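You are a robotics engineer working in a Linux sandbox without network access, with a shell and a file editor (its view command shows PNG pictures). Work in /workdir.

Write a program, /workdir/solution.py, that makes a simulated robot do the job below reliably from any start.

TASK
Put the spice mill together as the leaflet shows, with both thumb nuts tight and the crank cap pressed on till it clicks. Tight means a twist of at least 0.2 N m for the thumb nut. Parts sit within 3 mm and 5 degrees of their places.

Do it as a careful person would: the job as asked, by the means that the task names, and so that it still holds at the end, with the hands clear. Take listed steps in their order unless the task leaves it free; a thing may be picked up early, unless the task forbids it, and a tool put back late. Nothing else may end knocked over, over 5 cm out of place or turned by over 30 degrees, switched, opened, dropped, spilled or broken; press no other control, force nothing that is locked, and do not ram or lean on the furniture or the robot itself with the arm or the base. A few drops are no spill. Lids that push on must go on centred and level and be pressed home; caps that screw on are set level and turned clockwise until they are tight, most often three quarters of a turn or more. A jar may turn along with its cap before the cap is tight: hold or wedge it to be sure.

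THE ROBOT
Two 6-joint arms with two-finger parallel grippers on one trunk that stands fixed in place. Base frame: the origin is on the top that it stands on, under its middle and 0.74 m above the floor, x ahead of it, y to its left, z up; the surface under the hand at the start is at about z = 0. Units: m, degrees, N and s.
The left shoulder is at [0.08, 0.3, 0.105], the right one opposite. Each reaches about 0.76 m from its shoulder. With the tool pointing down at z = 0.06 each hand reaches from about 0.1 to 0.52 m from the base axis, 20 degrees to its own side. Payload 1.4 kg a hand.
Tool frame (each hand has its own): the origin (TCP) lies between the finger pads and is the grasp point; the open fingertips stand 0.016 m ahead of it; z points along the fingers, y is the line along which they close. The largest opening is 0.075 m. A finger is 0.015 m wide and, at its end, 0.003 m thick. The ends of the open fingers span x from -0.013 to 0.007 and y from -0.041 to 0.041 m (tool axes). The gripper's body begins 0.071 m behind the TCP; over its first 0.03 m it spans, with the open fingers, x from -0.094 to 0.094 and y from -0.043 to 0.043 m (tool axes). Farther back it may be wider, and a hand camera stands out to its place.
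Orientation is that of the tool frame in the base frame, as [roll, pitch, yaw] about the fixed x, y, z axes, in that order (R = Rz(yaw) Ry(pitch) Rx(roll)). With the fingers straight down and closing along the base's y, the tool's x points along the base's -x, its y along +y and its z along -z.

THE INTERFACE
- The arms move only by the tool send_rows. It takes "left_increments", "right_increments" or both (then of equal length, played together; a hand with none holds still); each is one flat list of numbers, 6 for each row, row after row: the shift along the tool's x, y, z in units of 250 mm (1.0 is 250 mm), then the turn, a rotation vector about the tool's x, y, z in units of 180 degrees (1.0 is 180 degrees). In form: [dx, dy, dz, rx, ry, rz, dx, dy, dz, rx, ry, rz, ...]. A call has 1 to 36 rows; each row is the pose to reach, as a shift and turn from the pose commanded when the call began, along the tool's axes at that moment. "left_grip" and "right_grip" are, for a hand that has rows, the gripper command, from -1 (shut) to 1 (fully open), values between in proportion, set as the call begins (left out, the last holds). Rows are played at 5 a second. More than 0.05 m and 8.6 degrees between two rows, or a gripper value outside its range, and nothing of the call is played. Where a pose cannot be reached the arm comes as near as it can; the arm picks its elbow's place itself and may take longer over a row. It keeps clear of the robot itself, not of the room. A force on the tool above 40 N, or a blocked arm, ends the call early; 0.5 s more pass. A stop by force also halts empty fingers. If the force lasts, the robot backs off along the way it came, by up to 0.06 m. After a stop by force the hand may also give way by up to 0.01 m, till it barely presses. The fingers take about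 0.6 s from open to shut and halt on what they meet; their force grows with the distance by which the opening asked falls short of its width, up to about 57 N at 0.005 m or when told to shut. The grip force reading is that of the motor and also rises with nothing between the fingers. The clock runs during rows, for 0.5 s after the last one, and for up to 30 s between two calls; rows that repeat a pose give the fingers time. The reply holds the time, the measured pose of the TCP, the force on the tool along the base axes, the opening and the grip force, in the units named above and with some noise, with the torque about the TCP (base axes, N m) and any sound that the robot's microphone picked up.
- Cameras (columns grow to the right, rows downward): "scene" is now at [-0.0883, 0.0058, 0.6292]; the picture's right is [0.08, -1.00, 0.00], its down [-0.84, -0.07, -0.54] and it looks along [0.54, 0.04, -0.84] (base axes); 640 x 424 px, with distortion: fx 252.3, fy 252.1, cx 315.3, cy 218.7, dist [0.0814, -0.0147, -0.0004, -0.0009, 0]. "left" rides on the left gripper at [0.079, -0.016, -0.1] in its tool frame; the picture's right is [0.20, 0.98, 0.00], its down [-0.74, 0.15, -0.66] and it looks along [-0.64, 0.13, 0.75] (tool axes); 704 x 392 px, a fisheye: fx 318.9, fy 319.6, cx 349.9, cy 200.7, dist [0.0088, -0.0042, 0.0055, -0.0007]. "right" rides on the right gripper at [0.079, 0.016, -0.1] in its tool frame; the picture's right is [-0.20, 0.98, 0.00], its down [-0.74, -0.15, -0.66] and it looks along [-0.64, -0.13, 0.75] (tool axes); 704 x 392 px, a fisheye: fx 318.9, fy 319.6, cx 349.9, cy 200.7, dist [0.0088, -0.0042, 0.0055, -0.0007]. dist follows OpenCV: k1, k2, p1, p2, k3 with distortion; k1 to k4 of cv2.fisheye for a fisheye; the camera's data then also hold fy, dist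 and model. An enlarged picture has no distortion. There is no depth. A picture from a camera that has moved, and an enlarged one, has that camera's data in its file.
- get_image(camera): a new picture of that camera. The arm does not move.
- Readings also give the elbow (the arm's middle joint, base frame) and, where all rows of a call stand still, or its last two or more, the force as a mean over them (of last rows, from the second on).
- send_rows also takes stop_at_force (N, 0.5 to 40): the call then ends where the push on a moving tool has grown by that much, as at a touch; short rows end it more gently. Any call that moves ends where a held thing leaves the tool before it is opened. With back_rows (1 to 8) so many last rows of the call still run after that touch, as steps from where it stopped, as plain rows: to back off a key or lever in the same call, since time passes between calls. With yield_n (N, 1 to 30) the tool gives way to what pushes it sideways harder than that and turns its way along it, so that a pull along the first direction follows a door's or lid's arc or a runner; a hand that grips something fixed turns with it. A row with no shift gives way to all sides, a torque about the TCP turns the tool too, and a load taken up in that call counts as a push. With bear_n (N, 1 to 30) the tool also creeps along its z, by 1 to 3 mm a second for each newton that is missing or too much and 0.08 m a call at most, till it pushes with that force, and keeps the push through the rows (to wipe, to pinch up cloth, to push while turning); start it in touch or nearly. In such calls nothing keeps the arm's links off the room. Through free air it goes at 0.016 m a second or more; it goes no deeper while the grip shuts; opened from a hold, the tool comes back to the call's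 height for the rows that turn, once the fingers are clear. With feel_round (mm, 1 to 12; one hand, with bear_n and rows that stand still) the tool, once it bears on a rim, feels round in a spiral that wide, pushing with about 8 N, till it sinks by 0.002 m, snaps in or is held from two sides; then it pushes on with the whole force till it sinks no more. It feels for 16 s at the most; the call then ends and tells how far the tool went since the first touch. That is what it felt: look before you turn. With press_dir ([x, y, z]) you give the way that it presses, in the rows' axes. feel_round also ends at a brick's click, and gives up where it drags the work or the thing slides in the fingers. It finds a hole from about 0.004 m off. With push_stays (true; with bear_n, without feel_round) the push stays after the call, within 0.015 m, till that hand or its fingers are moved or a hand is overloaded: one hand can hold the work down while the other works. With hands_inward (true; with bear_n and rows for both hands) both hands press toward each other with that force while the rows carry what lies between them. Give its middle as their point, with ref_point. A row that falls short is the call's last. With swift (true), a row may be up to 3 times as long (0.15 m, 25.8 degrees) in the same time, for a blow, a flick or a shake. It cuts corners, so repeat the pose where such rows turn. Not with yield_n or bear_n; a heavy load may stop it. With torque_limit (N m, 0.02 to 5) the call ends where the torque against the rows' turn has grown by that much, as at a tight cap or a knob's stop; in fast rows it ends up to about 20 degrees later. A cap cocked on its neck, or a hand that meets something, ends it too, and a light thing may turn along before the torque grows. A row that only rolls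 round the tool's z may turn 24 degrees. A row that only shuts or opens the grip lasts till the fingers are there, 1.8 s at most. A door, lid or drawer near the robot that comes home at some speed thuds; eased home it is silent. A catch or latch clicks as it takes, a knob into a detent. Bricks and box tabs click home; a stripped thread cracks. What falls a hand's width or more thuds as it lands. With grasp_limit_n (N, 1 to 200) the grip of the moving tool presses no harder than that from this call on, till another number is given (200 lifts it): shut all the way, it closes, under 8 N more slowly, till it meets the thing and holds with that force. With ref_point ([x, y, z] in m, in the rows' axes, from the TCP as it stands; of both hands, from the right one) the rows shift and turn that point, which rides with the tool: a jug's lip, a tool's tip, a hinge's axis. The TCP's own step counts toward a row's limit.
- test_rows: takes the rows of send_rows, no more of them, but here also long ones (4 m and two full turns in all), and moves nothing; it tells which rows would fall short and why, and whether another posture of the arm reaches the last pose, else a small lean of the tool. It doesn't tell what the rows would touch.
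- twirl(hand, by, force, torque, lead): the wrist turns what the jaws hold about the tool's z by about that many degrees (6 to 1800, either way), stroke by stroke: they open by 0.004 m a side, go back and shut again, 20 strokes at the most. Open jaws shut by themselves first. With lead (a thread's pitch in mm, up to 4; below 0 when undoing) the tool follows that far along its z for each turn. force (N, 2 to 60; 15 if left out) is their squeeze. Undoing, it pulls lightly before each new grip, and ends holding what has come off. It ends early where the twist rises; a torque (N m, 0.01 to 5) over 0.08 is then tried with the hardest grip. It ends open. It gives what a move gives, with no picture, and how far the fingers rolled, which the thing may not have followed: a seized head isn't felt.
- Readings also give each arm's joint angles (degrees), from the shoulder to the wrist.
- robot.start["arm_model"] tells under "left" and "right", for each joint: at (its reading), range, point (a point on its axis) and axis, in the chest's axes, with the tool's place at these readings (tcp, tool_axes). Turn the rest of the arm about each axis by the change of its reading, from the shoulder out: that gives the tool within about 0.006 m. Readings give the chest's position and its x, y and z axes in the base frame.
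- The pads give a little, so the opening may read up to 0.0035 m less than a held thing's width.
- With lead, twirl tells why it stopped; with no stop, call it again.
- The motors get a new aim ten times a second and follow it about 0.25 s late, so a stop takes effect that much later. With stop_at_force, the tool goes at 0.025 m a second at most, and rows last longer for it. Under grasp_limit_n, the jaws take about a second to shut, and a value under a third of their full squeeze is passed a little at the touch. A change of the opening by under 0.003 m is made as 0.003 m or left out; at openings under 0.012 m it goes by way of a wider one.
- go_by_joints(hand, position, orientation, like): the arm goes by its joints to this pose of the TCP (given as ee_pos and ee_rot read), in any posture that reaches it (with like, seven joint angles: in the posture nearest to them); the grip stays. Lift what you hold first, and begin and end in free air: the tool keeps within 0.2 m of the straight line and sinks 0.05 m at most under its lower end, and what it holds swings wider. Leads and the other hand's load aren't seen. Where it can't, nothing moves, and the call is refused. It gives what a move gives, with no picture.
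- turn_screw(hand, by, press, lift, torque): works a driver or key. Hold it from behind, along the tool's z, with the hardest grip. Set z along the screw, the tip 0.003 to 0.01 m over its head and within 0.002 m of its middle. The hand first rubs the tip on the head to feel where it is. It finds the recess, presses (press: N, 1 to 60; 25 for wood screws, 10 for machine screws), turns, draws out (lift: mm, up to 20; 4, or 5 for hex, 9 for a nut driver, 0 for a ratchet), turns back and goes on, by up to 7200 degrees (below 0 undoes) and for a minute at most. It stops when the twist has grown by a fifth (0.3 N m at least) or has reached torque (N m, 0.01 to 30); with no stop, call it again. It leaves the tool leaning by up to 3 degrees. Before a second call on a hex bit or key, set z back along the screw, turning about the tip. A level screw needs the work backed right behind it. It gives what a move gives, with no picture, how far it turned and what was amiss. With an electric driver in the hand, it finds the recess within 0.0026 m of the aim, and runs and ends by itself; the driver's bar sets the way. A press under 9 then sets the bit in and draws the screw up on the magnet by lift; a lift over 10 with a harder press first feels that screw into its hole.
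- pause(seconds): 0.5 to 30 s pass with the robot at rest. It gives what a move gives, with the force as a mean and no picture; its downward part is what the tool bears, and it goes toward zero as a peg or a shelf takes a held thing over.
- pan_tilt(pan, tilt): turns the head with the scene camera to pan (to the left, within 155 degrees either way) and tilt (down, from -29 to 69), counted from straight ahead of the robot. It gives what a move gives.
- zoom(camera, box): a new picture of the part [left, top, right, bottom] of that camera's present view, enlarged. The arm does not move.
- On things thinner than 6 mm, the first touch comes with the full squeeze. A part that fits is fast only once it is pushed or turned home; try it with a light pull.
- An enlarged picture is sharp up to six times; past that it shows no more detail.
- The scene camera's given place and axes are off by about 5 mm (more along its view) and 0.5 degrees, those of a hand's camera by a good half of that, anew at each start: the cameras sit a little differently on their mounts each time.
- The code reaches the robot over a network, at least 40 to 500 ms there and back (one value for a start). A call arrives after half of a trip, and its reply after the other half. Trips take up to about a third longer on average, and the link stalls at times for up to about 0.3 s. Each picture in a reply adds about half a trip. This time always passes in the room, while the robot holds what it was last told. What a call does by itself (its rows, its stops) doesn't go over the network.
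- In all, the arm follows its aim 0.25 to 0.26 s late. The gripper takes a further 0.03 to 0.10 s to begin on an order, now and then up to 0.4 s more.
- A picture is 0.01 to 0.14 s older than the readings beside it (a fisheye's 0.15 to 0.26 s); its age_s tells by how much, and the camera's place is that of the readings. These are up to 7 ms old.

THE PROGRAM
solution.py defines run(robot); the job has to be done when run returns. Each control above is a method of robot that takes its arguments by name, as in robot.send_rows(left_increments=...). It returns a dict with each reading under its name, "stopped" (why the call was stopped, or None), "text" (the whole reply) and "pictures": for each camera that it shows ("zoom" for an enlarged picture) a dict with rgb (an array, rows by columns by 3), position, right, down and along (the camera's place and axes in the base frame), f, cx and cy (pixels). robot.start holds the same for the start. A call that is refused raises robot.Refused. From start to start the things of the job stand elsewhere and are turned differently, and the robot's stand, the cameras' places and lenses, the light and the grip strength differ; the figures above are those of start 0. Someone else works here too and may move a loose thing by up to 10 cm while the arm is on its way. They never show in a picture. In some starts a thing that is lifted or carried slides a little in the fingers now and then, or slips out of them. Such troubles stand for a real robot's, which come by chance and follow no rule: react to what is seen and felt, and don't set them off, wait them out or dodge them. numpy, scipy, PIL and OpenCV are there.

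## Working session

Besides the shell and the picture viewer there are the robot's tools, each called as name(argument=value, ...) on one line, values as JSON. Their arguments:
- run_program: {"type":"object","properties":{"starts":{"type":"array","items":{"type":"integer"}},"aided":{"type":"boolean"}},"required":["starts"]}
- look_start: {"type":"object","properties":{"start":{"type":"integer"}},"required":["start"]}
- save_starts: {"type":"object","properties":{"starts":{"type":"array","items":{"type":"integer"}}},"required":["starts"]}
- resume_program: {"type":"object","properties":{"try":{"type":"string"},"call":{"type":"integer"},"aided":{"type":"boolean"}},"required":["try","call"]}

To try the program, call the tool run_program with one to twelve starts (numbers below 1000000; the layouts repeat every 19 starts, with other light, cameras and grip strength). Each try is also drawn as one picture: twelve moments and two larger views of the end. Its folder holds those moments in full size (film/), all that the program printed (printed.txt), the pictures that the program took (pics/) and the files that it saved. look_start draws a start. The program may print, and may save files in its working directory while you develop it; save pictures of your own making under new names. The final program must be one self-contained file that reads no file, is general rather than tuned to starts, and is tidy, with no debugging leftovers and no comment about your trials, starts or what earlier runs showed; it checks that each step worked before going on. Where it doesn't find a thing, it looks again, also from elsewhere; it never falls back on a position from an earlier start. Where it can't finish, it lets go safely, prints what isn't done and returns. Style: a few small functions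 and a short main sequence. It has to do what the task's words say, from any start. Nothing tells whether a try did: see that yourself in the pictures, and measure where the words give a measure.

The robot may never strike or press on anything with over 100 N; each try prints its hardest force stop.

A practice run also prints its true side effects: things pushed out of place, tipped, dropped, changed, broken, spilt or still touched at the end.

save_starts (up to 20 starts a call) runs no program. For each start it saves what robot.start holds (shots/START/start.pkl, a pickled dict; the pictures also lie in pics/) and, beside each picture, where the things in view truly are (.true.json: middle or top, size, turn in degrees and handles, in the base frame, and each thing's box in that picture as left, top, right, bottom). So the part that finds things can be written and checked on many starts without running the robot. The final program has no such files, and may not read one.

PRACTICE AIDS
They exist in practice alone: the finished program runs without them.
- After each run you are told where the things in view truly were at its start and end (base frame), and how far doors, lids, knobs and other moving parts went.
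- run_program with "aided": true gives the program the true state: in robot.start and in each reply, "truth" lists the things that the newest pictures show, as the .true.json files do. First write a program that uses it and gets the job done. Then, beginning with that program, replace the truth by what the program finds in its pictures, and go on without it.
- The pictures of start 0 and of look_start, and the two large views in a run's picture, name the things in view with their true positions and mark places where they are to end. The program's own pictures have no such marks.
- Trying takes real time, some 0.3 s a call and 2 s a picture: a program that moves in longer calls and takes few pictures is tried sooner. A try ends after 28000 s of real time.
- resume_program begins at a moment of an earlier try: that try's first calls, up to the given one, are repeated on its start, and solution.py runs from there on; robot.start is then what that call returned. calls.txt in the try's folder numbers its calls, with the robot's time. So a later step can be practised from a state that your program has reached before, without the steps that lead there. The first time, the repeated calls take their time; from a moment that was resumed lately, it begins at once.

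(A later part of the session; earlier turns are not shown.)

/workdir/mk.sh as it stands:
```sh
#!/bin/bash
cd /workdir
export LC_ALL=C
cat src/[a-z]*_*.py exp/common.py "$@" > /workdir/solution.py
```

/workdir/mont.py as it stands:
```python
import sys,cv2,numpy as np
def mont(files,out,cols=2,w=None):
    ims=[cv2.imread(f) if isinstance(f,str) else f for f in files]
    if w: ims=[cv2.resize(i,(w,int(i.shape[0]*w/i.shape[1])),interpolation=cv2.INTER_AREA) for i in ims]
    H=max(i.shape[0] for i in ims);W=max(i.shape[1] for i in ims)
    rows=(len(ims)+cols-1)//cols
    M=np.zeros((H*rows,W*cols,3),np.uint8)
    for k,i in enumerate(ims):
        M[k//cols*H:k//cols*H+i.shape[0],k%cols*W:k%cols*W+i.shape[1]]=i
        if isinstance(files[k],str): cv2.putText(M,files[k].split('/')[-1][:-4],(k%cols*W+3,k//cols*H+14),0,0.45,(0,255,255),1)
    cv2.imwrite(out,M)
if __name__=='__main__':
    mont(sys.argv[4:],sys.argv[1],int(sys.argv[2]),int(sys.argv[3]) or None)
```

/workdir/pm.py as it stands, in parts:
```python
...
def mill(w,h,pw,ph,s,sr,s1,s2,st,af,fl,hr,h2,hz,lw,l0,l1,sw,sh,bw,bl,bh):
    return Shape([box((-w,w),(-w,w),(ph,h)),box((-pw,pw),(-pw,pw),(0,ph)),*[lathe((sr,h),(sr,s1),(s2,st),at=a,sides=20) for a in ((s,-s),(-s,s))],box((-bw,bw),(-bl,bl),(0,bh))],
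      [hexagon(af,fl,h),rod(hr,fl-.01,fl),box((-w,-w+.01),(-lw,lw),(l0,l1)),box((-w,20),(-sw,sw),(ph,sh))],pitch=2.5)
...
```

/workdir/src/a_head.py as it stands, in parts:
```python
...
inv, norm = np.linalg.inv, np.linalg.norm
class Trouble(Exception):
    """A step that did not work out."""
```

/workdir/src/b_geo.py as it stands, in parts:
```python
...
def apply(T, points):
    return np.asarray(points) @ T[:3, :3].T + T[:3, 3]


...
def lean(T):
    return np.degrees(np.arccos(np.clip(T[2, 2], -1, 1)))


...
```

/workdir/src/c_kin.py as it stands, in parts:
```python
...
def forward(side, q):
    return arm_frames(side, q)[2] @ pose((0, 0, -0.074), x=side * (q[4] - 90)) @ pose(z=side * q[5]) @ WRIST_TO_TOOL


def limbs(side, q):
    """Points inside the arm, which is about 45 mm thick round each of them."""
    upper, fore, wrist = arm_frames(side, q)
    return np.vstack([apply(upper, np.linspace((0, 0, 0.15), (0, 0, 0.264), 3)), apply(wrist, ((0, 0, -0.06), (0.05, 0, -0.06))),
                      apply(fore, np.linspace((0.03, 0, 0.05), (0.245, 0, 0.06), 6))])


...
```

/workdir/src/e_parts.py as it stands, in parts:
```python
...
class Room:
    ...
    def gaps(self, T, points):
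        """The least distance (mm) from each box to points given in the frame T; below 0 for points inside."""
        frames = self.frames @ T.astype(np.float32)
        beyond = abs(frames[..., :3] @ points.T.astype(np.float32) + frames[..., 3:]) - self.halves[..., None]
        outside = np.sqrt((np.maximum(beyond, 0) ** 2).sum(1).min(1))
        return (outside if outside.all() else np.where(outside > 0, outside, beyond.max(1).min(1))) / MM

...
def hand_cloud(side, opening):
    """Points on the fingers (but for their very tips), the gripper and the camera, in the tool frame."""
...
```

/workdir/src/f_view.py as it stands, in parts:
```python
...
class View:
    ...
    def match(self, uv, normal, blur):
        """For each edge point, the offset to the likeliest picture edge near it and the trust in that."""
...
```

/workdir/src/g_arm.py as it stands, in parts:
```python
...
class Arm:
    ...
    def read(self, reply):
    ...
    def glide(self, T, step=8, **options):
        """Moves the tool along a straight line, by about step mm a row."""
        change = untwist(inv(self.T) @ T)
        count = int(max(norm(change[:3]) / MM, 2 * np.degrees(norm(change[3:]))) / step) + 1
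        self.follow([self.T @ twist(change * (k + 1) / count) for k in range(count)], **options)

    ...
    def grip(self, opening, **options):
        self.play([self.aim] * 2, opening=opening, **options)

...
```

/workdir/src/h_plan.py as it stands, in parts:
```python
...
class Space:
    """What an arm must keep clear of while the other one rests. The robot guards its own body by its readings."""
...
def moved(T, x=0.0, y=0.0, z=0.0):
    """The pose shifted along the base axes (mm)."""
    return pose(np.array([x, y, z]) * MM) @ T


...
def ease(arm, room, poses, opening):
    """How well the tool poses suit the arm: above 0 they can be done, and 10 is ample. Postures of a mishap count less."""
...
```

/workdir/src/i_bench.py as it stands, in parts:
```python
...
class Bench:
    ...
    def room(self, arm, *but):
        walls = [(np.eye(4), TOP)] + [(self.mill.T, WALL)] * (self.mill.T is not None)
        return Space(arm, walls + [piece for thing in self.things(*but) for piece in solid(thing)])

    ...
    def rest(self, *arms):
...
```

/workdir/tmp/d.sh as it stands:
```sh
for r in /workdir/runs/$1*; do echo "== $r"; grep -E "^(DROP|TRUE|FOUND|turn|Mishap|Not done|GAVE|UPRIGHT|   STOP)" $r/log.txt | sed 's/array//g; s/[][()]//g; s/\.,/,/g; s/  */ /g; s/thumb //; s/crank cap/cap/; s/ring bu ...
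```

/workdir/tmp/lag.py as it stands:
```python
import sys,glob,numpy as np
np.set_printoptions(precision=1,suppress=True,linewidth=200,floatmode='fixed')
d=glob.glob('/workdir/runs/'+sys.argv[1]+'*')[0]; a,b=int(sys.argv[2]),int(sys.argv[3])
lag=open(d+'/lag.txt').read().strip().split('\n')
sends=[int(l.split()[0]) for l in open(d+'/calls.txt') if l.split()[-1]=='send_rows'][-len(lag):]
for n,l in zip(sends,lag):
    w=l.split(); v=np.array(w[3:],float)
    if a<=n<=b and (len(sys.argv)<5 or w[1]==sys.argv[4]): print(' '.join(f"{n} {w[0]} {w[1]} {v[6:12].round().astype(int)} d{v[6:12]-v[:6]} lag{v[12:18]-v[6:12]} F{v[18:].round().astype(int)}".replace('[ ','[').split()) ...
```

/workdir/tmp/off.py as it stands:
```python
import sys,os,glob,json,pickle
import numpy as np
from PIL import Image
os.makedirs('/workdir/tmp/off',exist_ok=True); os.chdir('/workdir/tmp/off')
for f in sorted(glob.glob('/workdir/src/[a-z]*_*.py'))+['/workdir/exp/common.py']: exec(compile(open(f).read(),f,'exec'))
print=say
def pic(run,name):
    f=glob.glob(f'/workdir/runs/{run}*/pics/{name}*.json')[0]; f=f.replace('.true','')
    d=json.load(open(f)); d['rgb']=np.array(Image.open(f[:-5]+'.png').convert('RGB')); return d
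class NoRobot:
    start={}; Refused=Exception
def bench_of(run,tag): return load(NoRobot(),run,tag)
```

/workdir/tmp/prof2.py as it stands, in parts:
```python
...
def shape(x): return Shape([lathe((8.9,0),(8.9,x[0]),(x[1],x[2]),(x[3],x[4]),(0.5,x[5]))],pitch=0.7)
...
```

```bash
cd /workdir && sed -n '/CHECKPOINT wake/,/CHECKPOINT 0 /p' runs/060_start36/log.txt | grep -v "^  check\|BIAS" | sed 's/  */ /g; s/\[ /[/g; s/ \]/]/g' | cut -c1-190 | head -60; sed -n '149,152p;171,173p' runs/060_start36/calls.txt | cut -c1-200
```

```text
CHECKPOINT wake 47 t 80.9
 patch [0.09 0.55] 85 None #23
 patch [0.16 0.36] 207 None #24
 patch [0.5 0.2] 66 None #25
 patch [0.16 0.52] 36 None #26
 patch [0.24 0.2] 30 None #27
 patch [0.3 0.27] 21 None #28
 patch [0.44 0.16] 69 crank cap #29
relay 7.6 right thumb nut 26 16 [0.37 0.] -15
route margin -9.118400573730469
 spot thumb nut 0.85 [-2.98 0.17 0.37 -0.06 0.51 -0.82] #30
 far [-2.6 -2.64 4.76 -0.11 0.01 -1.19]
 spot thumb nut 0.87 [-0.61 0.22 -0.59 0.16 0.06 -0.09] #31
 near [0.06 -1.55 -1.62 -0.06 0.04 -0.23]
 at [2.36 -0.74 -2.8 -0.36 0.08 -0.2] [-0.2 0.2 1.8]
 hold thumb nut 25.4 51.9N 0.89 [0.95 0.11 -1.41 0.26 -0.52 0.1] [-0.66 0.1 11.02] #32
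route margin -12.487369537353516
 hold thumb nut 24.8 52.2N 0.89 [-0.32 0.07 -0.28 0.33 1.34 -0.04] [-0.72 0.1 10.75] #33
relay 6.3 right crank 21 0 [0.31 -0.14] -90
 spot crank 0.91 [-4.52 -2.42 -1.34 0.34 0.49 0.41] #34
 far [-6.49 -4.28 4.96 0.96 0.22 0.38]
 spot crank 0.85 [-2.44 2.53 1.89 0.25 -0.12 0.18] #35
 near [-3.79 1.25 4.49 0.2 -0.08 0.31]
 at [-0.18 -0.04 0.53 -0.21 -0.15 0.12] [0.3 0.1 2.3]
 hold crank 19.5 51.9N 0.88 [1.76 0.48 1.85 0.21 1.23 -0.26] [-8.51 34.08 12.94] #36
 hold crank 19.5 52.9N 0.92 [-0.64 -0.56 2.29 -1.23 8.49 -3.39] [-5.18 34.19 15.46] #37
plan drawer -15.1 left57 8 0
relay 5.8 left drawer 57 0 [0.16 0.13] -90
 spot drawer 0.78 [-2.23 8.99 -0.49 0.8 1.02 2.86] #38
 far [-1.03 14.15 0.44 1.19 -0.14 2.7]
 spot drawer 0.75 [1.83 1.04 -0.97 -0.07 -0.73 -0.06] #39
 near [2.95 2.13 1.07 0.3 -1.47 -0.34]
 at [-0.5 -0.36 1.18 -0.31 -0.24 -0.01] [0.4 -0.6 1.1]
 hold drawer 56.4 51.9N 0.73 [0.77 0.11 -0.86 0.38 -0.13 0.01] [43.51 0.14 3.6] #40
 hold drawer 56.4 52.3N 0.70 [-0.03 -0.07 0.23 -0.11 -0.12 -0.02] [43.48 0.06 3.93] #41
plan drawer 5.3 right28 32 90
 spot drawer 0.81 [-0.15 -0.19 -0.76 0.21 -0.18 -0.2] #42
 far [3.95 0.33 4.94 0.88 -0.38 -0.77]
 spot drawer 0.77 [-1.82 1.69 1.24 0.41 0.19 0.12] #43
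 near [-1.39 0.78 3.02 0.81 -0.01 -0.04]
 at [0.87 -0.71 -1.55 -0.37 -0.03 -0.16] [-1. 1.2 1.2]
 hold drawer 27.0 52.2N 0.81 [0.94 0.1 0.28 -0.12 -0.01 -0.23] [1.29 -43.29 14.44] #44
route margin -2.13043212890625
 sight 0.72 [2.64 0.02 -1.62 -0.26 -0.34 0.] #45
 STOP 130 stopped in row 12 (right hand): the held thing left the tool; the commanded pose is now the measured one
Mishap: the right arm was stopped (stopped in row 12 (right hand): the held thing left the tool; the commanded pose is now the measured one).
 crank [-0. -0. -1.] share 0.49 merit 1.41 heading -180
 crank [-0. 1. -0.] share 0.52 merit 1.46 heading 179
 crank [0.05 0.96 -0.29] share 0.56 merit 1.48 heading 4
 crank [-0. -1. -0.] share 0.53 merit 1.41 heading -0
 crank [0.05 -0.96 -0.29] share 0.69 merit 1.63 heading 179
 crank [0.05 -0.97 -0.25] share 0.69 shown 1.00 filled 0.54 of patch 0.13
 drawer [-0. -0. -1.] share 0.71 merit 1.64 heading 0
 drawer [1. -0. -0.] share 0.46 merit 1.36 heading 18
 drawer [0.07 -0. 1.] share 0.69 merit 1.55 heading -0
 drawer [0.04 1. -0.] share 0.55 merit 1.43 heading 178
 drawer [0.04 -1. -0.] share 0.51 merit 1.34 heading 179
 drawer [0.05 0. -1.] share 0.71 shown 0.85 filled 0.74 of patch 1.00
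 patch [0.19 0.18] 1483 drawer #46
 crank [-0. -0. -1.] share 0.76 merit 1.70 heading -88
149 345.7 s zoom
150 347.9 s send_rows
151 350.3 s send_rows
152 352.5 s send_rows
171 419.3 s send_rows
172 422.6 s send_rows
173 424.8 s send_rows
```

```bash
cd /workdir && sed -n '/CHECKPOINT wake/,/CHECKPOINT 0 /p' runs/060_start36/log.txt | grep -v "^  check\|BIAS\|share.*merit\|of patch" | sed 's/  */ /g; s/\[ /[/g; s/ \]/]/g' | cut -c1-250 | sed -n '47,100p'; grep -n "reach_round\|settle\|follow" runs/060_start36/lag.txt | head -0; python3 tmp/lag.py 060_start36 148 152 2>&1 | head -12
```

```text
 patch [0.19 0.18] 1483 drawer #46
 patch [0.32 -0.16] 302 crank #47
 inspect drawer 0.77 1 [173.98 178.32 18.88] #48
 inspect crank 0.94 1 [308.83 -180.2 12.65] #49
plan drawer 0.9 right28 32 90
 spot drawer 0.71 [2.44 3.01 -1.54 1.81 -0.33 0.19] #50
 far [6.7 -1.78 2.85 2.34 -0.54 -0.32]
 spot drawer 0.78 [-1.59 -1.07 0.03 -0.11 0.2 0.1] #51
 near [0.4 -3.24 1.6 0.32 -0.05 0.06]
 NOTE 151 send_rows right hand out of reach, approached as far as the arm can: row 9 (row 9: the arm would meet the robot's body; short by 0.006 m and 0.0 degrees) {'right hand out of reach, approached as far as the arm can': "row 9 (row 9: the arm w
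Mishap: the right arm was stopped (right hand out of reach, approached as far as the arm can).
 patch [0.19 0.18] 1489 drawer #52
 patch [0.32 -0.17] 373 crank #53
 inspect drawer 0.7 1 [173.92 178.1 18.96] #54
 inspect crank 0.94 1 [308.67 -180.36 12.55] #55
plan drawer -2.1 right28 48 90
relay -1.3 left drawer 57 8 [0.16 0.13] -90
 spot drawer 0.80 [3.45 2.1 -0.86 -0.38 -0.48 0.02] #56
 far [0.54 0.91 3.82 0.44 -1.06 0.21]
 spot drawer 0.77 [-1.49 0.25 0.57 -0.05 0.1 0.17] #57
 near [-3.07 0.01 3.61 0.5 -0.1 0.19]
 NOTE 172 send_rows right hand out of reach, approached as far as the arm can: row 13 (row 13: the arm would meet the robot's body; short by 0.005 m and 0.0 degrees) {'right hand out of reach, approached as far as the arm can': "row 13 (row 13: the a
Mishap: the right arm was stopped (right hand out of reach, approached as far as the arm can).
 patch [0.32 -0.17] 379 crank #58
 inspect crank 0.94 1 [308.53 -180.77 12.53] #59
plan drawer -4.0 left65 0 0
relay -1.3 left drawer 57 8 [0.16 0.13] -90
 spot drawer 0.78 [0.68 -4.67 -1.15 -0.89 -0.03 -0.18] #60
 far [1.84 -3.18 -0.78 -1.46 -0.41 -0.33]
 spot drawer 0.78 [0. -0.81 0.04 -0.2 0.08 0.05] #61
 near [0.66 0.13 1.4 -0.26 -0.21 0.03]
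 at [0.08 0.09 0.16 -0.29 -0.1 -0.04] [-1.1 -1.3 1.6]
 hold drawer 56.1 52.3N 0.77 [-0.22 0.07 -0.44 0.12 0.04 -0.08] [0.46 0.08 4.62] #62
route margin -7.63677978515625
 hold drawer 56.4 51.6N 0.67 [0.66 0.05 4.52 -0.39 -3.06 0.11] [0.88 0.17 9.16] #63
plan drawer -2.1 right28 24 90
relay -1.1 right drawer 27.5 0 [0.42 -0.09] 0
 spot drawer 0.75 [0.04 1.59 -0.19 0.11 -1.33 0.27] #64
 far [0.69 1.49 2.53 0.63 -1.29 -0.28]
 spot drawer 0.72 [-1.42 1.06 -0.12 0.03 -0.13 0.06] #65
 near [-1.46 -0.44 0.71 -0.17 -0.11 0.07]
 at [-0.36 -1.09 -1.84 -0.1 0.03 0.05] [-1.2 0.9 1.9]
 hold drawer 27.3 51.5N 0.74 [1.6 0.26 -0.37 -0.09 1.05 -0.19] [1.35 -43.11 12.94] #66
route margin -2.2542037963867188
 sight 0.73 [2.53 -0.14 -1.5 -0.18 -0.48 0.] #67
 twisted 0.66 0.70 0.03 -0.35356065961494465
 hold drawer 27.0 50.8N 0.66 [1.35 0.62 0.13 0.73 -0.05 -1.] [1.93 -42.66 12.52] #68
 sight 0.77 [2.64 -1.12 -0.01 -0.38 0.07 0.57] #69
 align [7.02 2.45 -0.17 1.23 2.42 -1.24]
 sight 0.77 [3.8 -0.4 -0.7 -0.42 -0. 0.18] #70
 align [-2.43 -1.36 -0.39 -0.07 0.33 1.05]
 sight 0.77 [2.96 -0.73 -0.48 -0.35 0.14 0.4] #71
 align [-1.83 -1.69 -0.15 0.06 0.22 -0.04]
 sight 0.77 [4.11 -0.83 -0.76 -0.49 -0.04 0.2] #72
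148 follow -1 [80 23 94 28 84 -4] d[-0.6 3.2 1.7 -6.9 0.2 0.0] lag[-0.6 1.2 1.1 -1.5 -0.1 -0.7] F[0 0 2]
150 settle -1 [80 23 94 29 84 -4] d[0.0 -0.1 -0.1 0.8 0.5 -0.3] lag[-0.1 -1.4 -0.8 1.6 0.9 -0.9] F[0 0 -2]
151 follow -1 [80 27 93 25 84 -4] d[0.2 4.2 -0.6 -3.8 -0.2 0.2] lag[0.0 -0.1 0.1 -0.1 0.0 0.0] F[-1 -5 0]
152 follow -1 [80 23 93 28 84 -4] d[-0.3 -4.3 0.1 3.0 -0.1 -0.1] lag[-0.5 -2.9 1.9 2.9 -0.5 -0.8] F[0 6 1]
```

```bash
cd /workdir && grep -l "would meet" runs/0[3-6]*/log.txt | while read f; do grep -h "^   NOTE.*would meet" $f | cut -c1-175 | sed "s|^|$(basename $(dirname $f)) |; s/out of reach, approached as far as the arm can//"; done; cat src/c_kin.py | sed -n 1,51p
```

```text
035_start3    NOTE 1009 send_rows right hand : row 30 (row 30: the arm would meet the other arm; short by 0.008 m and 1.0 degrees) {'right h
035_start3    NOTE 1036 send_rows right hand : row 30 (row 30: the arm would meet the other arm; short by 0.012 m and 1.0 degrees) {'right h
042_start0    NOTE 54 send_rows right hand : row 4 (row 4: the arm would meet the robot's body; short by 0.005 m and 1.0 degrees) {'right ha
042_start0    NOTE 64 send_rows right hand : row 2 (row 2: the arm would meet the robot's body; short by 0.004 m and 0.0 degrees) {'right ha
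042_start0    NOTE 72 send_rows right hand : row 4 (row 4: the arm would meet the robot's body; short by 0.006 m and 0.0 degrees) {'right ha
042_start4    NOTE 50 send_rows right hand : row 23 (row 23: the arm would meet the robot's body; short by 0.007 m and 1.0 degrees) {'right 
050_start11    NOTE 261 send_rows left hand : row 2 (row 2: the arm would meet the robot's body; short by 0.006 m and 2.0 degrees) {'left han
060_start36    NOTE 151 send_rows right hand : row 9 (row 9: the arm would meet the robot's body; short by 0.006 m and 0.0 degrees) {'right h
060_start36    NOTE 172 send_rows right hand : row 13 (row 13: the arm would meet the robot's body; short by 0.005 m and 0.0 degrees) {'right
# ---------------------------------------------------------------- arm kinematics (side: 1 left, -1 right)

WRIST_TO_TOOL = pose((-0.044, 0, -0.1663), y=180)
LOW, HIGH = np.array([-148, -88, 22, -88, 2, -118]), np.array([173, 118, 175, 88, 178, 118])


def arm_frames(side, q):
    """The frames of the upper arm, the forearm and the wrist."""
    upper = pose((0.06, 0.3 * side, 0.105), z=-side * q[0]) @ pose((0.02, 0, 0), y=q[1])
    fore = upper @ pose((0, 0, 0.264), y=q[2] - 90)
    return upper, fore, fore @ pose((0.245, 0, 0.06), y=q[3] - 90)


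def forward(side, q):
    return arm_frames(side, q)[2] @ pose((0, 0, -0.074), x=side * (q[4] - 90)) @ pose(z=side * q[5]) @ WRIST_TO_TOOL


def limbs(side, q):
    """Points inside the arm, which is about 45 mm thick round each of them."""
    upper, fore, wrist = arm_frames(side, q)
    return np.vstack([apply(upper, np.linspace((0, 0, 0.15), (0, 0, 0.264), 3)), apply(wrist, ((0, 0, -0.06), (0.05, 0, -0.06))),
                      apply(fore, np.linspace((0.03, 0, 0.05), (0.245, 0, 0.06), 6))])


def inverse(side, T):
    wrist = T @ inv(WRIST_TO_TOOL)
    x, y, z = wrist[:3, 3] - (0.06, 0.3 * side, 0.105)
    swing = np.arctan2(y, x)
    R = pose(z=-np.degrees(swing)) @ wrist
    pitch, tip, roll = np.arctan2(R[0, 2], R[2, 2]), np.arcsin(-R[1, 2]), np.arctan2(R[1, 0], R[1, 1])
    r, z = np.hypot(x, y) - 0.02 + 0.074 * np.sin(pitch), z + 0.074 * np.cos(pitch)
    d, upper, fore = np.hypot(r, z), 0.264, np.hypot(0.245, 0.06)
    shoulder = np.arctan2(r, z) - np.arccos(np.clip((upper ** 2 + d ** 2 - fore ** 2) / (2 * upper * d), -1, 1))
    elbow = np.arccos(np.clip((d ** 2 - upper ** 2 - fore ** 2) / (2 * upper * fore), -1, 1)) + np.arctan2(0.06, 0.245)
    return np.degrees([-side * swing, shoulder, elbow, np.pi + pitch - shoulder - elbow, np.pi / 2 + side * tip, side * roll])


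def apart(A, B, point):
    """From pose A to pose B: the shift of a point that rides on them (mm) and the turn (degrees), in base axes."""
    return np.r_[(apply(B, point) - apply(A, point)) / MM, np.degrees(untwist(B @ inv(A))[3:])]


def jacobian(side, q, point):
    return np.array([apart(forward(side, q), forward(side, q + 0.01 * d), point) for d in np.eye(6)]).T / 0.01


def hand_down(p, yaw=0.0, tilt=0.0):
    """A tool pose with the fingers pointing down, tilted towards the heading yaw."""
    return pose(p, z=yaw) @ pose(y=180 - tilt)
```

```bash
cd /workdir && cat > tmp/b1.py <<'E'
exec(open('/workdir/tmp/off.py').read())
b=bench_of('060_start36','wake'); arm=b.arms[1]; sp=Space(arm,[])
print(arm.usual_offset)
for q in ([80,27,93,25,84,-4],[80,29,93,23,84,-4]):
    q=np.array(q,float)
    T=forward(-1,q); print(T[:3,3], limbs(-1,q)*1000)
    print(sp.body.gaps(np.eye(4),limbs(-1,q))-45, sp.body.gaps(T,hand_cloud(-1,50)))
E
python3 tmp/b1.py; python3 tmp/lag.py 060_start36 169 173
```

```text
[-0.39  0.75  0.3   2.63  0.9  -3.73]
[0.13 0.18 0.05] [[  75.3  -213.24  238.65]
 [  79.79 -187.76  289.44]
 [  84.29 -162.27  340.23]
 [ 132.31  110.12  220.54]
 [ 139.43  150.45  249.22]
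 [  93.14 -112.06  368.53]
 [  99.78  -74.41  348.76]
 [ 106.42  -36.75  328.99]
 [ 113.06    0.91  309.22]
 [ 119.7    38.57  289.46]
 [ 126.34   76.23  269.69]]
[ 72.01 140.96 110.69  49.55 187.38  98.58 185.65  51.75  81.32  98.03 122.77 199.95 243.74 152.76 150.37 157.32 172.72 194.96 220.87 113.2   93.6   49.51] [138.66  37.36  52.44  74.13  37.55  36.85 239.82 277.23  49.97  90.18 139.69 241.07 284.49 176.72 179.25 191.67 212.12 235.71 260.46 152.99  31.32 271.1 ]
[0.13 0.18 0.04] [[  76.1  -208.69  236.19]
 [  80.9  -181.47  286.05]
 [  85.7  -154.26  335.9 ]
 [ 133.27  115.56  207.8 ]
 [ 140.39  155.9   236.48]
 [  94.72 -103.11  362.4 ]
 [ 101.23  -66.15  341.31]
 [ 107.75  -29.2   320.22]
 [ 114.27    7.76  299.13]
 [ 120.78   44.71  278.04]
 [ 127.3    81.67  256.95]]
[ 72.82 132.84 106.67  47.46 173.94  86.21 183.19  51.46  77.48  94.87 123.96 210.   254.34 157.45 156.88 165.32 181.76 204.61 231.   119.98  80.96  48.92] [149.04  38.84  53.42  80.83  24.69  28.97 240.47 282.71  54.04  96.08 145.82 250.21 294.33 180.34 184.75 198.63 220.08 244.48 269.86 157.76  22.97 276.55]
169 settle -1 [79 10 119 0 80 -4] d[0.4 -0.1 -0.1 0.4 -0.1 0.0] lag[0.3 -1.6 -0.7 1.6 0.2 -0.2] F[1 2 -2]
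170 settle -1 [79 10 119 0 81 -4] d[-0.2 0.1 0.0 0.0 0.4 -0.1] lag[0.2 -0.2 -0.3 -2.0 1.3 0.1] F[0 -1 0]
171 settle -1 [79 10 119 0 81 -4] d[0.0 -0.5 0.0 -0.4 0.4 0.0] lag[0.0 -1.5 -0.3 -1.6 1.1 0.1] F[0 1 -2]
172 follow -1 [79 19 114 -4 81 -4] d[0.6 9.1 -4.6 -4.1 -0.1 0.1] lag[0.0 -0.0 0.0 0.0 0.0 0.0] F[-1 -6 -1]
173 follow -1 [79 13 117 -3 81 -4] d[-0.5 -6.1 2.7 1.4 -0.2 0.0] lag[-1.0 -3.0 2.1 3.9 -1.4 -1.2] F[1 4 0]
```

```bash
cd /workdir && cat > tmp/b1.py <<'E'
exec(open('/workdir/tmp/off.py').read())
import subprocess,re
for run,call in (('060_start36',151),('060_start36',172),('050_start11',261),('042_start0',54),('042_start0',64),('042_start0',72),('042_start4',50)):
    out=subprocess.run(f'cd /workdir; python3 tmp/lag.py {run} {call} {call+1}',shell=True,capture_output=True,text=True).stdout.split('\n')[0]
    m=re.match(r'(\d+) (\w+) (-?1) \[([^\]]*)\]',out)
    if not m: print(run,out); continue
    side=int(m[3]); q=np.array(m[4].split(),float)
    class A: pass
    a=A(); a.side=side; sp=Space(a,[]); T=forward(side,q)
    l=sp.body.gaps(np.eye(4),limbs(side,q))-45; h=sp.body.gaps(T,hand_cloud(side,50))
    k=[0,1,2,3,4,5,6,7,20,21]
    print(run,m[1],side,q,T[:3,3],'\n  limbs',l[k].round(),'\n  hand ',h[k].round())
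E
python3 tmp/b1.py
```

```text
060_start36 151 -1 [80. 27. 93. 25. 84. -4.] [0.13 0.18 0.05] 
  limbs [ 72. 141. 111.  50. 187.  99. 186.  52.  94.  50.] 
  hand  [139.  37.  52.  74.  38.  37. 240. 277.  31. 271.]
060_start36 172 -1 [ 79.  19. 114.  -4.  81.  -4.] [0.13 0.18 0.05] 
  limbs [ 77. 108.  77.  50. 185. 132. 194.  54. 126.  53.] 
  hand  [132.  40.  56.  73.  35.  61. 219. 270.  55. 264.]
050_start11 261 1 [ 76.  32.  97.   5.  67. -20.] [ 0.14 -0.22  0.03] 
  limbs [ 89. 131. 114.  66. 179.  50. 156.  86.  48.  79.] 
  hand  [183.  97. 115. 133. 262. 312.  22.  25. 306.  19.]
042_start0 54 -1 [ 81.  33.  83.  37.  67. -43.] [0.1  0.19 0.05] 
  limbs [ 67. 147. 120.  46. 179.  76. 178.  51.  71.  48.] 
  hand  [145.  82.  94. 117.  36.  12. 267. 302.   6. 295.]
042_start0 64 -1 [ 78.  42.  66.  50.  74. -40.] [0.15 0.2  0.05] 
  limbs [ 81. 159. 135.  60. 186.  72. 164.  51.  68.  47.] 
  hand  [186. 118. 130. 152.  44.  13. 289. 316.   7. 308.]
042_start0 72 -1 [ 76.  36.  78.  37.  68. -40.] [0.15 0.2  0.05] 
  limbs [ 90. 171. 150.  69. 189.  89. 173.  50.  83.  47.] 
  hand  [181. 117. 130. 153.  45.  27. 280. 312.  22. 305.]
042_start4 50 -1 [ 81.  16. 100.  63.  89.  14.] [ 0.09 -0.    0.06] 
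  limbs [ 67. 146.  99.  47. 219. 147. 196.  55. 142.  54.] 
  hand  [ 78.  15.   8.  25. 158. 147. 171. 160. 141. 154.]
```

```bash
cd /workdir && cat > exp/drop4.py <<'E'

# opens the fingers over the mill once for each part
RNG4=None; DONE4=set()
real_lower=lower
def lower(bench,arm,seat,*a,**k):
    global RNG4
    part=arm.part
    if RNG4 is None: RNG4=np.random.default_rng(int(abs(bench.mill.T[:2,3]).sum()*1e7))
    if part not in DONE4 and part not in (bench.spindle,bench.hopper):
        DONE4.add(part)
        for _ in range(30):
            ang=RNG4.uniform(0,6.28); r=RNG4.choice([8,25,50]) if part is bench.ring else RNG4.uniform(8,30) if part in bench.nuts else RNG4.uniform(45,70)
            P=moved(arm.T,r*np.cos(ang),r*np.sin(ang),RNG4.uniform(0,15))
            if ease(arm,bench.room(arm),[P],60)>0: break
        arm.glide(P); arm.grip(arm.opening+10)
        print('DROP',part.name,'call',bench.robot.n,(apply(inv(bench.mill.T)@arm.T@arm.hold,part.shape.middle)*1000).round())
        arm.grip(arm.opening); arm.grip(0)
        raise Trouble('dropped')
    return real_lower(bench,arm,seat,*a,**k)
real_update=Bench.update
def true_of(b,part):
    r=b.robot.get_image(camera='scene'); key={'drawer':'mill drawer','ring burr':'ring burr','spindle':'burr spindle','hopper':'brass hopper','crank':'mill crank'}.get(part.name,part.name)
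    ts=[t for t in r.get('truth',[]) if t['name']==key]
    ts.sort(key=lambda t:-min([norm(np.array(t['centre'])-p.T[:3,3]) for p in b.parts if p is not part and p.name==part.name and p.T is not None],default=0))
    return [((apply(inv(b.mill.T),t['centre'])*1000).round(),t['yaw'],t.get('tilt')) for t in ts[:1]]
def update(b):
    lost=[p for p in b.parts if p.lost_at is not None]
    if lost:
        b.rest(*b.arms)
        for p in lost: print('TRUE',p.name,*true_of(b,p))
    real_update(b)
    for p in lost: print('FOUND',p.name,None if p.T is None else ((apply(inv(b.mill.T)@p.T,p.shape.middle)*1000).round(),round(lean(p.T))), 'call',b.robot.n)
Bench.update=update
TRIES=4
E
./mk.sh exp/drop4.py
```

```text
(no output)
```

run_program(starts=[41,43,44,28], aided=true)

```text
start 41: the program ran to its end; ended at 2839 s after 1726 calls; force stops 0; side effects: none; picture: runs/061_start41/film.png
truly, at the start (base frame, m): mill drawer middle [0.306, 0.155, 0.02], turned -95.0 degrees; ring burr middle [0.147, 0.193, 0.013], turned -107.0 degrees; burr spindle middle [0.334, 0.295, 0.063], turned -103.0 degrees; brass hopper middle [0.427, -0.169, 0.032], turned 39.0 degrees; mill crank middle [0.198, -0.121, 0.016], turned -44.0 degrees; thumb nut middle [0.211, 0.078, 0.009], turned 63.0 degrees; thumb nut middle [0.42, -0.364, 0.009], turned -179.0 degrees; crank cap middle [0.255, 0.261, 0.009], turned 131.0 degrees; spindle block middle [0.334, 0.295, 0.008], turned -103.0 degrees; leaflet middle [0.578, 0.182, 0.133], turned -97.0 degrees
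truly, at the end (base frame, m): mill drawer middle [0.29, -0.021, 0.029], turned -90.0 degrees; ring burr middle [0.324, -0.02, 0.073], turned 90.0 degrees; burr spindle middle [0.325, -0.02, 0.107], turned -149.0 degrees; brass hopper middle [0.324, -0.02, 0.106], turned 135.0 degrees; mill crank middle [0.325, -0.058, 0.155], turned -89.0 degrees; thumb nut middle [0.274, 0.031, 0.086], turned 167.0 degrees; thumb nut middle [0.376, -0.071, 0.086], turned 57.0 degrees; crank cap middle [0.39, -0.007, 0.083], turned 43.0 degrees; spindle block middle [0.332, 0.296, 0.008], turned -102.0 degrees; leaflet middle [0.578, 0.182, 0.133], turned -97.0 degrees
105 the ring burr is not where it was 
119 the ring burr is not where it was 
148 dropped 
345 dropped 
1212 dropped 
1488 dropped 
1552 dropped 
1609 the crank cap is not to be found 
1665 the crank cap is not to be found 
1721 the crank cap is not to be found 
['fit the crank cap', 'point the crank']

start 43: the program ran to its end; ended at 1934 s after 1097 calls; force stops 0; side effects: none; picture: runs/061_start43/film.png
truly, at the start (base frame, m): mill drawer middle [0.265, 0.249, 0.02], turned 51.0 degrees; ring burr middle [0.394, 0.219, 0.013], turned 26.0 degrees; burr spindle middle [0.404, 0.353, 0.063], turned -81.0 degrees; brass hopper middle [0.508, -0.064, 0.032], turned 172.0 degrees; mill crank middle [0.32, -0.206, 0.016], turned 107.0 degrees; thumb nut middle [0.422, -0.216, 0.009], turned 41.0 degrees; thumb nut middle [0.145, 0.078, 0.009], turned -143.0 degrees; crank cap middle [0.252, 0.363, 0.009], turned -148.0 degrees; spindle block middle [0.404, 0.353, 0.008], turned -81.0 degrees; leaflet middle [0.617, 0.261, 0.133], turned -91.0 degrees
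truly, at the end (base frame, m): mill drawer middle [0.29, 0.029, 0.029], turned -90.0 degrees; ring burr middle [0.324, 0.03, 0.073], turned 90.0 degrees; burr spindle middle [0.324, 0.03, 0.107], turned -134.0 degrees; brass hopper middle [0.324, 0.03, 0.106], turned 135.0 degrees; mill crank middle [0.337, 0.053, 0.138], turned -78.0 degrees; thumb nut middle [0.376, -0.021, 0.086], turned -96.0 degrees; thumb nut middle [0.274, 0.081, 0.086], turned 96.0 degrees; crank cap middle [0.252, 0.363, 0.009], turned -148.0 degrees; spindle block middle [0.405, 0.353, 0.008], turned -81.0 degrees; leaflet middle [0.617, 0.261, 0.133], turned -91.0 degrees
137 dropped 
288 dropped 
656 dropped 
977 dropped 
1027 the crank is not to be found 
1072 the crank is not to be found 
1092 the fingers do not get round the crank 
['fit the crank', 'fit the crank cap', 'point the crank']

start 44: the program ran to its end; ended at 2299 s after 1458 calls; force stops 0; side effects: none; picture: runs/061_start44/film.png
truly, at the start (base frame, m): mill drawer middle [0.306, -0.135, 0.02], turned 172.0 degrees; ring burr middle [0.189, 0.176, 0.013], turned -114.0 degrees; burr spindle middle [0.346, 0.315, 0.063], turned -105.0 degrees; brass hopper middle [0.284, -0.32, 0.032], turned -45.0 degrees; mill crank middle [0.53, -0.105, 0.016], turned -91.0 degrees; thumb nut middle [0.417, -0.101, 0.009], turned 31.0 degrees; thumb nut middle [0.335, 0.177, 0.009], turned -155.0 degrees; crank cap middle [0.454, 0.097, 0.009], turned 57.0 degrees; spindle block middle [0.346, 0.315, 0.008], turned -105.0 degrees; leaflet middle [0.603, 0.244, 0.133], turned -94.0 degrees
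truly, at the end (base frame, m): mill drawer middle [0.29, 0.031, 0.029], turned -90.0 degrees; ring burr middle [0.325, 0.03, 0.073], turned -30.0 degrees; burr spindle middle [0.324, 0.03, 0.107], turned -151.0 degrees; brass hopper middle [0.324, 0.03, 0.106], turned -45.0 degrees; mill crank middle [0.324, -0.006, 0.157], turned -92.0 degrees; thumb nut middle [0.274, 0.081, 0.086], turned 9.0 degrees; thumb nut middle [0.376, -0.021, 0.086], turned -17.0 degrees; crank cap middle [0.324, 0.03, 0.162], turned 122.0 degrees; spindle block middle [0.345, 0.315, 0.008], turned -105.0 degrees
111 dropped 
312 dropped 
1005 dropped 
1234 the fingers do not get round the crank 
1274 dropped 
1393 dropped 
[]

start 28: the program ran to its end; ended at 624 s after 295 calls; force stops 0; side effects: none; picture: runs/061_start28/film.png
truly, at the start (base frame, m): mill drawer middle [0.146, 0.148, 0.02], turned 152.0 degrees; ring burr middle [0.25, 0.506, 0.013], turned -67.0 degrees; burr spindle middle [0.354, 0.456, 0.063], turned -109.0 degrees; brass hopper middle [0.391, -0.121, 0.032], turned 126.0 degrees; mill crank middle [0.12, -0.155, 0.016], turned -70.0 degrees; thumb nut middle [0.269, 0.043, 0.009], turned 103.0 degrees; thumb nut middle [0.467, 0.076, 0.009], turned 146.0 degrees; crank cap middle [0.328, 0.364, 0.009], turned 15.0 degrees; leaflet middle [0.573, 0.367, 0.133], turned -94.0 degrees; spindle block middle [0.354, 0.456, 0.008], turned -109.0 degrees
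truly, at the end (base frame, m): mill drawer middle [0.289, 0.18, 0.029], turned -89.0 degrees; ring burr middle [0.326, 0.181, 0.084], turned -109.0 degrees; burr spindle middle [0.354, 0.456, 0.063], turned -109.0 degrees; brass hopper middle [0.391, -0.121, 0.032], turned 126.0 degrees; mill crank middle [0.12, -0.155, 0.016], turned -70.0 degrees; thumb nut middle [0.269, 0.043, 0.009], turned 103.0 degrees; thumb nut middle [0.467, 0.076, 0.009], turned 146.0 degrees; crank cap middle [0.328, 0.364, 0.009], turned 15.0 degrees; leaflet middle [0.573, 0.367, 0.133], turned -94.0 degrees
148 dropped 
204 the ring burr is not to be found 
239 the ring burr is not where it was 
290 the ring burr is not to be found 
['fit the ring burr', 'fit the spindle', 'fit the hopper', 'fit the thumb nut', 'fit the thumb nut', 'fit the crank', 'fit the crank cap', 'point the crank']
```

```bash
cd /workdir; bash tmp/d.sh 061 | grep -v "Mishap: dropped"; sed -n '/^DROP/,$p' runs/061_start28/log.txt | grep -v "^  check\|BIAS\|share.*merit\|of patch" | sed 's/  */ /g; s/\[ /[/g; s/ \]/]/g' | cut -c1-150 | head -30; grep -B12 "Mishap: the ring burr is not where" runs/061_start41/log.txt | grep -v "^  check\|BIAS\|share.*merit\|of patch" | cut -c1-140
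```

```text
== /workdir/runs/061_start28

DROP ring call 146 -4. 6. 107.
TRUE ring -10, 6, 84, -109.0, 43 | FOUND ring None call 204
Mishap: the ring is not to be found.
TRUE ring -10, 6, 84, -109.0, 43 | FOUND ring 21, 292, 25, 108 call 237
turn ring 0, 1, 0 -6.4 left tilts 48 44 lean 108 16 0.37 0.48 0.19 -0.12
Mishap: the ring is not where it was.
TRUE ring -10, 6, 84, -109.0, 43 | FOUND ring None call 290
Mishap: the ring is not to be found.
Not done: fit the ring, fit the spindle, fit the hopper, fit the nut, fit the thumb nut, fit the crank, fit th
== /workdir/runs/061_start41

Mishap: the ring is not where it was.
TRUE ring -214, 171, 13, -106.0, 0 | FOUND ring -206, 173, 15, 5 call 116
Mishap: the ring is not where it was.
TRUE ring -214, 171, 13, -106.0, 0 | FOUND ring -207, 174, 14, 4 call 130
DROP ring call 146 -28. -8. 92.
DROP nut call 343 41. -74. 130.
TRUE nut 11, -148, 13, -170.0, 90 | FOUND nut 21, -150, 13, 90 call 359
turn nut 1, 0, 0 7.4 right tilts 42 36 lean 90 12 0.36 -0.16 0.31 -0.18
TRUE nut -38, -163, 9, 37.0, 0 | FOUND nut -30, -166, 9, 1 call 383
DROP nut call 1210 -61. 74. 136.
TRUE nut -88, 157, 13, 32.0, 90 | FOUND nut -82, 160, 13, 90 call 1226
turn nut 1, 0, 0 3.4 left tilts 0 0 lean 90 90 0.26 0.13 0.13 -0.01
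TRUE nut -219, 24, 13, -1.0, 90 | FOUND nut -210, 26, 13, 87 call 1250
turn nut 1, 0, 0 7.1 left tilts 33 38 lean 87 16 0.13 -0.01 0.4 0.12
TRUE nut 54, 145, 9, -143.0, 0 | FOUND nut 62, 146, 9, 1 call 1275
DROP crank call 1486 -43. -3. 188.
TRUE crank -55, -4, 101, -88.0, 15 | FOUND crank -43, -3, 101, 14 call 1502
DROP cap call 1550 28. 51. 199.
TRUE cap 54, 12, 83, 43.0, 90 | FOUND cap None call 1609
Mishap: the cap is not to be found.
TRUE cap 54, 12, 83, 43.0, 90 | FOUND cap None call 1665
Mishap: the cap is not to be found.
TRUE cap 54, 12, 83, 43.0, 90 | FOUND cap None call 1721
Mishap: the cap is not to be found.
Not done: fit the cap, point the crank.
== /workdir/runs/061_start43

DROP ring call 135 -13. -6. 105.
TRUE ring -5, -12, 87, -30.0, 0 | FOUND ring -15, -5, 86, 1 call 149
DROP nut call 286 49. -67. 124.
TRUE nut 141, -333, 13, -59.0, 90 | FOUND nut 135, -330, 13, 89 call 300
turn nut 1, 0, 0 7.5 right tilts 41 36 lean 89 12 0.46 -0.29 0.37 -0.12
TRUE nut 58, -163, 9, -109.0, 0 | FOUND nut 49, -161, 9, 1 call 322
DROP nut call 654 -57. 75. 119.
TRUE nut 66, 218, 9, -158.0, 180 | FOUND nut 46, 226, 9, 179 call 668
turn nut 0, 0, 1 6.1 left tilts 41 40 lean 179 98 0.36 0.26 0.14 0.12
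TRUE nut -169, 83, 13, -61.0, 90 | FOUND nut -182, 84, 13, 89 call 693
turn nut 1, 0, 0 5.5 left tilts 1 0 lean 89 90 0.14 0.12 0.23 -0.09
TRUE nut -94, -124, 13, -92.0, 90 | FOUND nut -104, -124, 13, 90 call 715
turn nut 1, 0, 0 7.5 left tilts 42 36 lean 90 12 0.22 -0.09 0.13 0.12
TRUE nut -171, 89, 9, 13.0, 0 | FOUND nut -185, 90, 9, 1 call 741
DROP crank call 975 17. 18. 192.
TRUE crank 23, 11, 138, -75.0, 0 | FOUND crank None call 1027
Mishap: the crank is not to be found.
TRUE crank 23, 11, 138, -75.0, 0 | FOUND crank None call 1072
Mishap: the crank is not to be found.
TRUE crank 23, 11, 138, -75.0, 0 | FOUND crank 33, -12, 90, 68 call 1083
turn crank 0.05, -1, -0.3 -3.4 right tilts 8 44 lean 68 16 0.35 0.06 0.47 -0.13
Mishap: the fingers do not get round the crank.
Not done: fit the crank, fit the cap, point the crank.
== /workdir/runs/061_start44

DROP ring call 109 -39. 35. 108.
TRUE ring -37, 27, 87, -29.0, 0 | FOUND ring -25, 31, 87, 0 call 124
DROP nut call 310 52. -67. 129.
TRUE nut 41, -94, 9, 137.0, 180 | FOUND nut 49, -94, 9, 179 call 324
turn nut 0, 0, 1 5.5 right tilts 43 40 lean 179 98 0.39 -0.06 0.19 -0.04
TRUE nut -159, -63, 13, 29.0, 90 | FOUND nut -149, -62, 13, 89 call 349
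turn nut 1, 0, 0 7.5 left tilts 41 36 lean 89 12 0.19 -0.04 0.28 -0.12
TRUE nut -72, -152, 9, -18.0, 0 | FOUND nut -59, -150, 9, 1 call 375
DROP nut call 1003 -65. 42. 115.
TRUE nut -172, 13, 13, 108.0, 90 | FOUND nut -160, 14, 13, 90 call 1017
turn nut 1, 0, 0 5.5 left tilts 1 0 lean 90 90 0.18 0.05 0.22 -0.08
TRUE nut -128, -124, 13, -150.0, 90 | FOUND nut -119, -124, 13, 91 call 1039
turn nut 1, 0, 0 7.3 right tilts 43 36 lean 91 12 0.21 -0.08 0.28 -0.12
TRUE nut -71, -155, 9, -156.0, 0 | FOUND nut -58, -153, 9, 1 call 1062
Mishap: the fingers do not get round the crank.
DROP crank call 1272 -42. 8. 199.
TRUE crank -202, -46, 10, -20.0, 90 | FOUND crank -192, -44, 11, 90 call 1286
turn crank 0, -1, 0 7.7 right tilts 30 44 lean 90 16 0.12 0.02 0.29 -0.21
TRUE crank -42, -215, 16, 59.0, 0 | FOUND crank -32, -216, 16, 0 call 1309
DROP cap call 1391 7. 58. 198.
TRUE cap -5, 54, 83, 43.0, 0 | FOUND cap 5, 60, 85, 2 call 1405
DROP ring burr call 146 [-4. 6. 107.]
Mishap: dropped.
TRUE ring burr (array([-10., 6., 84.]), -109.0, 43)
 patch [0.1 0.24] 24 None #46
 patch [0.05 0.53] 16 None #47
 mill patch 788
 inspect ring burr 0.25 1 [322.09 179.07 82.82] #48
 inspect ring burr 0.25 1 [334.87 174.86 77.58] #49
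 patch [0.43 0.19] 175 None #50
 patch [0.1 0.38] 96 None #51
 patch [0.45 0.24] 164 None #52
 patch [0.3 0.26] 50 None #53
 patch [0.11 0.36] 26 None #54
 patch [0.37 0.41] 22 None #55
 patch [0.39 0.49] 132 ring burr #56
 inspect ring burr 0.24 90 [373.05 468.74 20.3] #57
 patch [0.58 0.2] 1077 None #58
 patch [0.46 0.06] 52 None #59
 patch [0.46 0.06] 115 None #60
 patch [0.38 0.09] 33 None #61
 patch [0.36 0.09] 27 None #62
FOUND ring burr None call 204
Mishap: the ring burr is not to be found.
TRUE ring burr (array([-10., 6., 84.]), -109.0, 43)
 patch [0.1 0.24] 24 None #63
 mill patch 777
 inspect ring burr 0.26 1 [322.46 178.57 82.35] #64
 inspect ring burr 0.24 0 [352.77 167.79 76.28] #65
 patch [0.43 0.19] 218 None #66
 patch [0.11 0.38] 110 None #67
  confirm drawer True [-0.43  0.51 -1.47 -0.11  0.07  0.05]
CHECKPOINT 0 101 t 197.7
plan ring burr 3.5 left44 0 -60
  spot ring burr 0.18 [-17.9  -26.97  -6.31   0.    -0.12  -1.45] #39
Mishap: the ring burr is not where it was.
--
  patch [0.13 0.15] 537 ring burr #41
  inspect ring burr 0.6 5 [127.9  150.99  12.83] #42
FOUND ring burr (array([-206.,  173.,   15.]), 5) call 116
plan ring burr 7.6 right44 8 60
  spot ring burr 0.46 [ 5.11  2.9   5.46 -0.97  2.97 -1.15] #43
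Mishap: the ring burr is not where it was.
```

```bash
cd /workdir && grep -B9 "Mishap: the fingers do not get round" runs/061_start44/log.txt | grep -v "^  check\|BIAS\|share.*merit\|of patch" | cut -c1-140; rm -f tmp/a.png; python3 mont.py tmp/a.png 3 500 runs/061_start41/d042* runs/061_start41/d043* runs/061_start28/d048* 
```

```text
plan crank -1.1 right18 24 150
relay -0.2 right crank 21 24 [0.12 0.  ] 0
  spot crank 0.85 [-1.69 -1.16 -2.6   0.18 -0.06  0.03] #185
   far [ 0.36 -3.69 -6.18  0.18 -0.12 -0.23]
  spot crank 0.83 [-0.56 -0.19 -0.36  0.01  0.05  0.11] #186
   near [-0.78  0.03 -6.07 -0.19  0.47  0.05]
   at [-2.53 -1.87 -8.57 -0.75  0.88 -0.32] [-2.1 -1.1  0.9]
Mishap: the fingers do not get round the crank.
```

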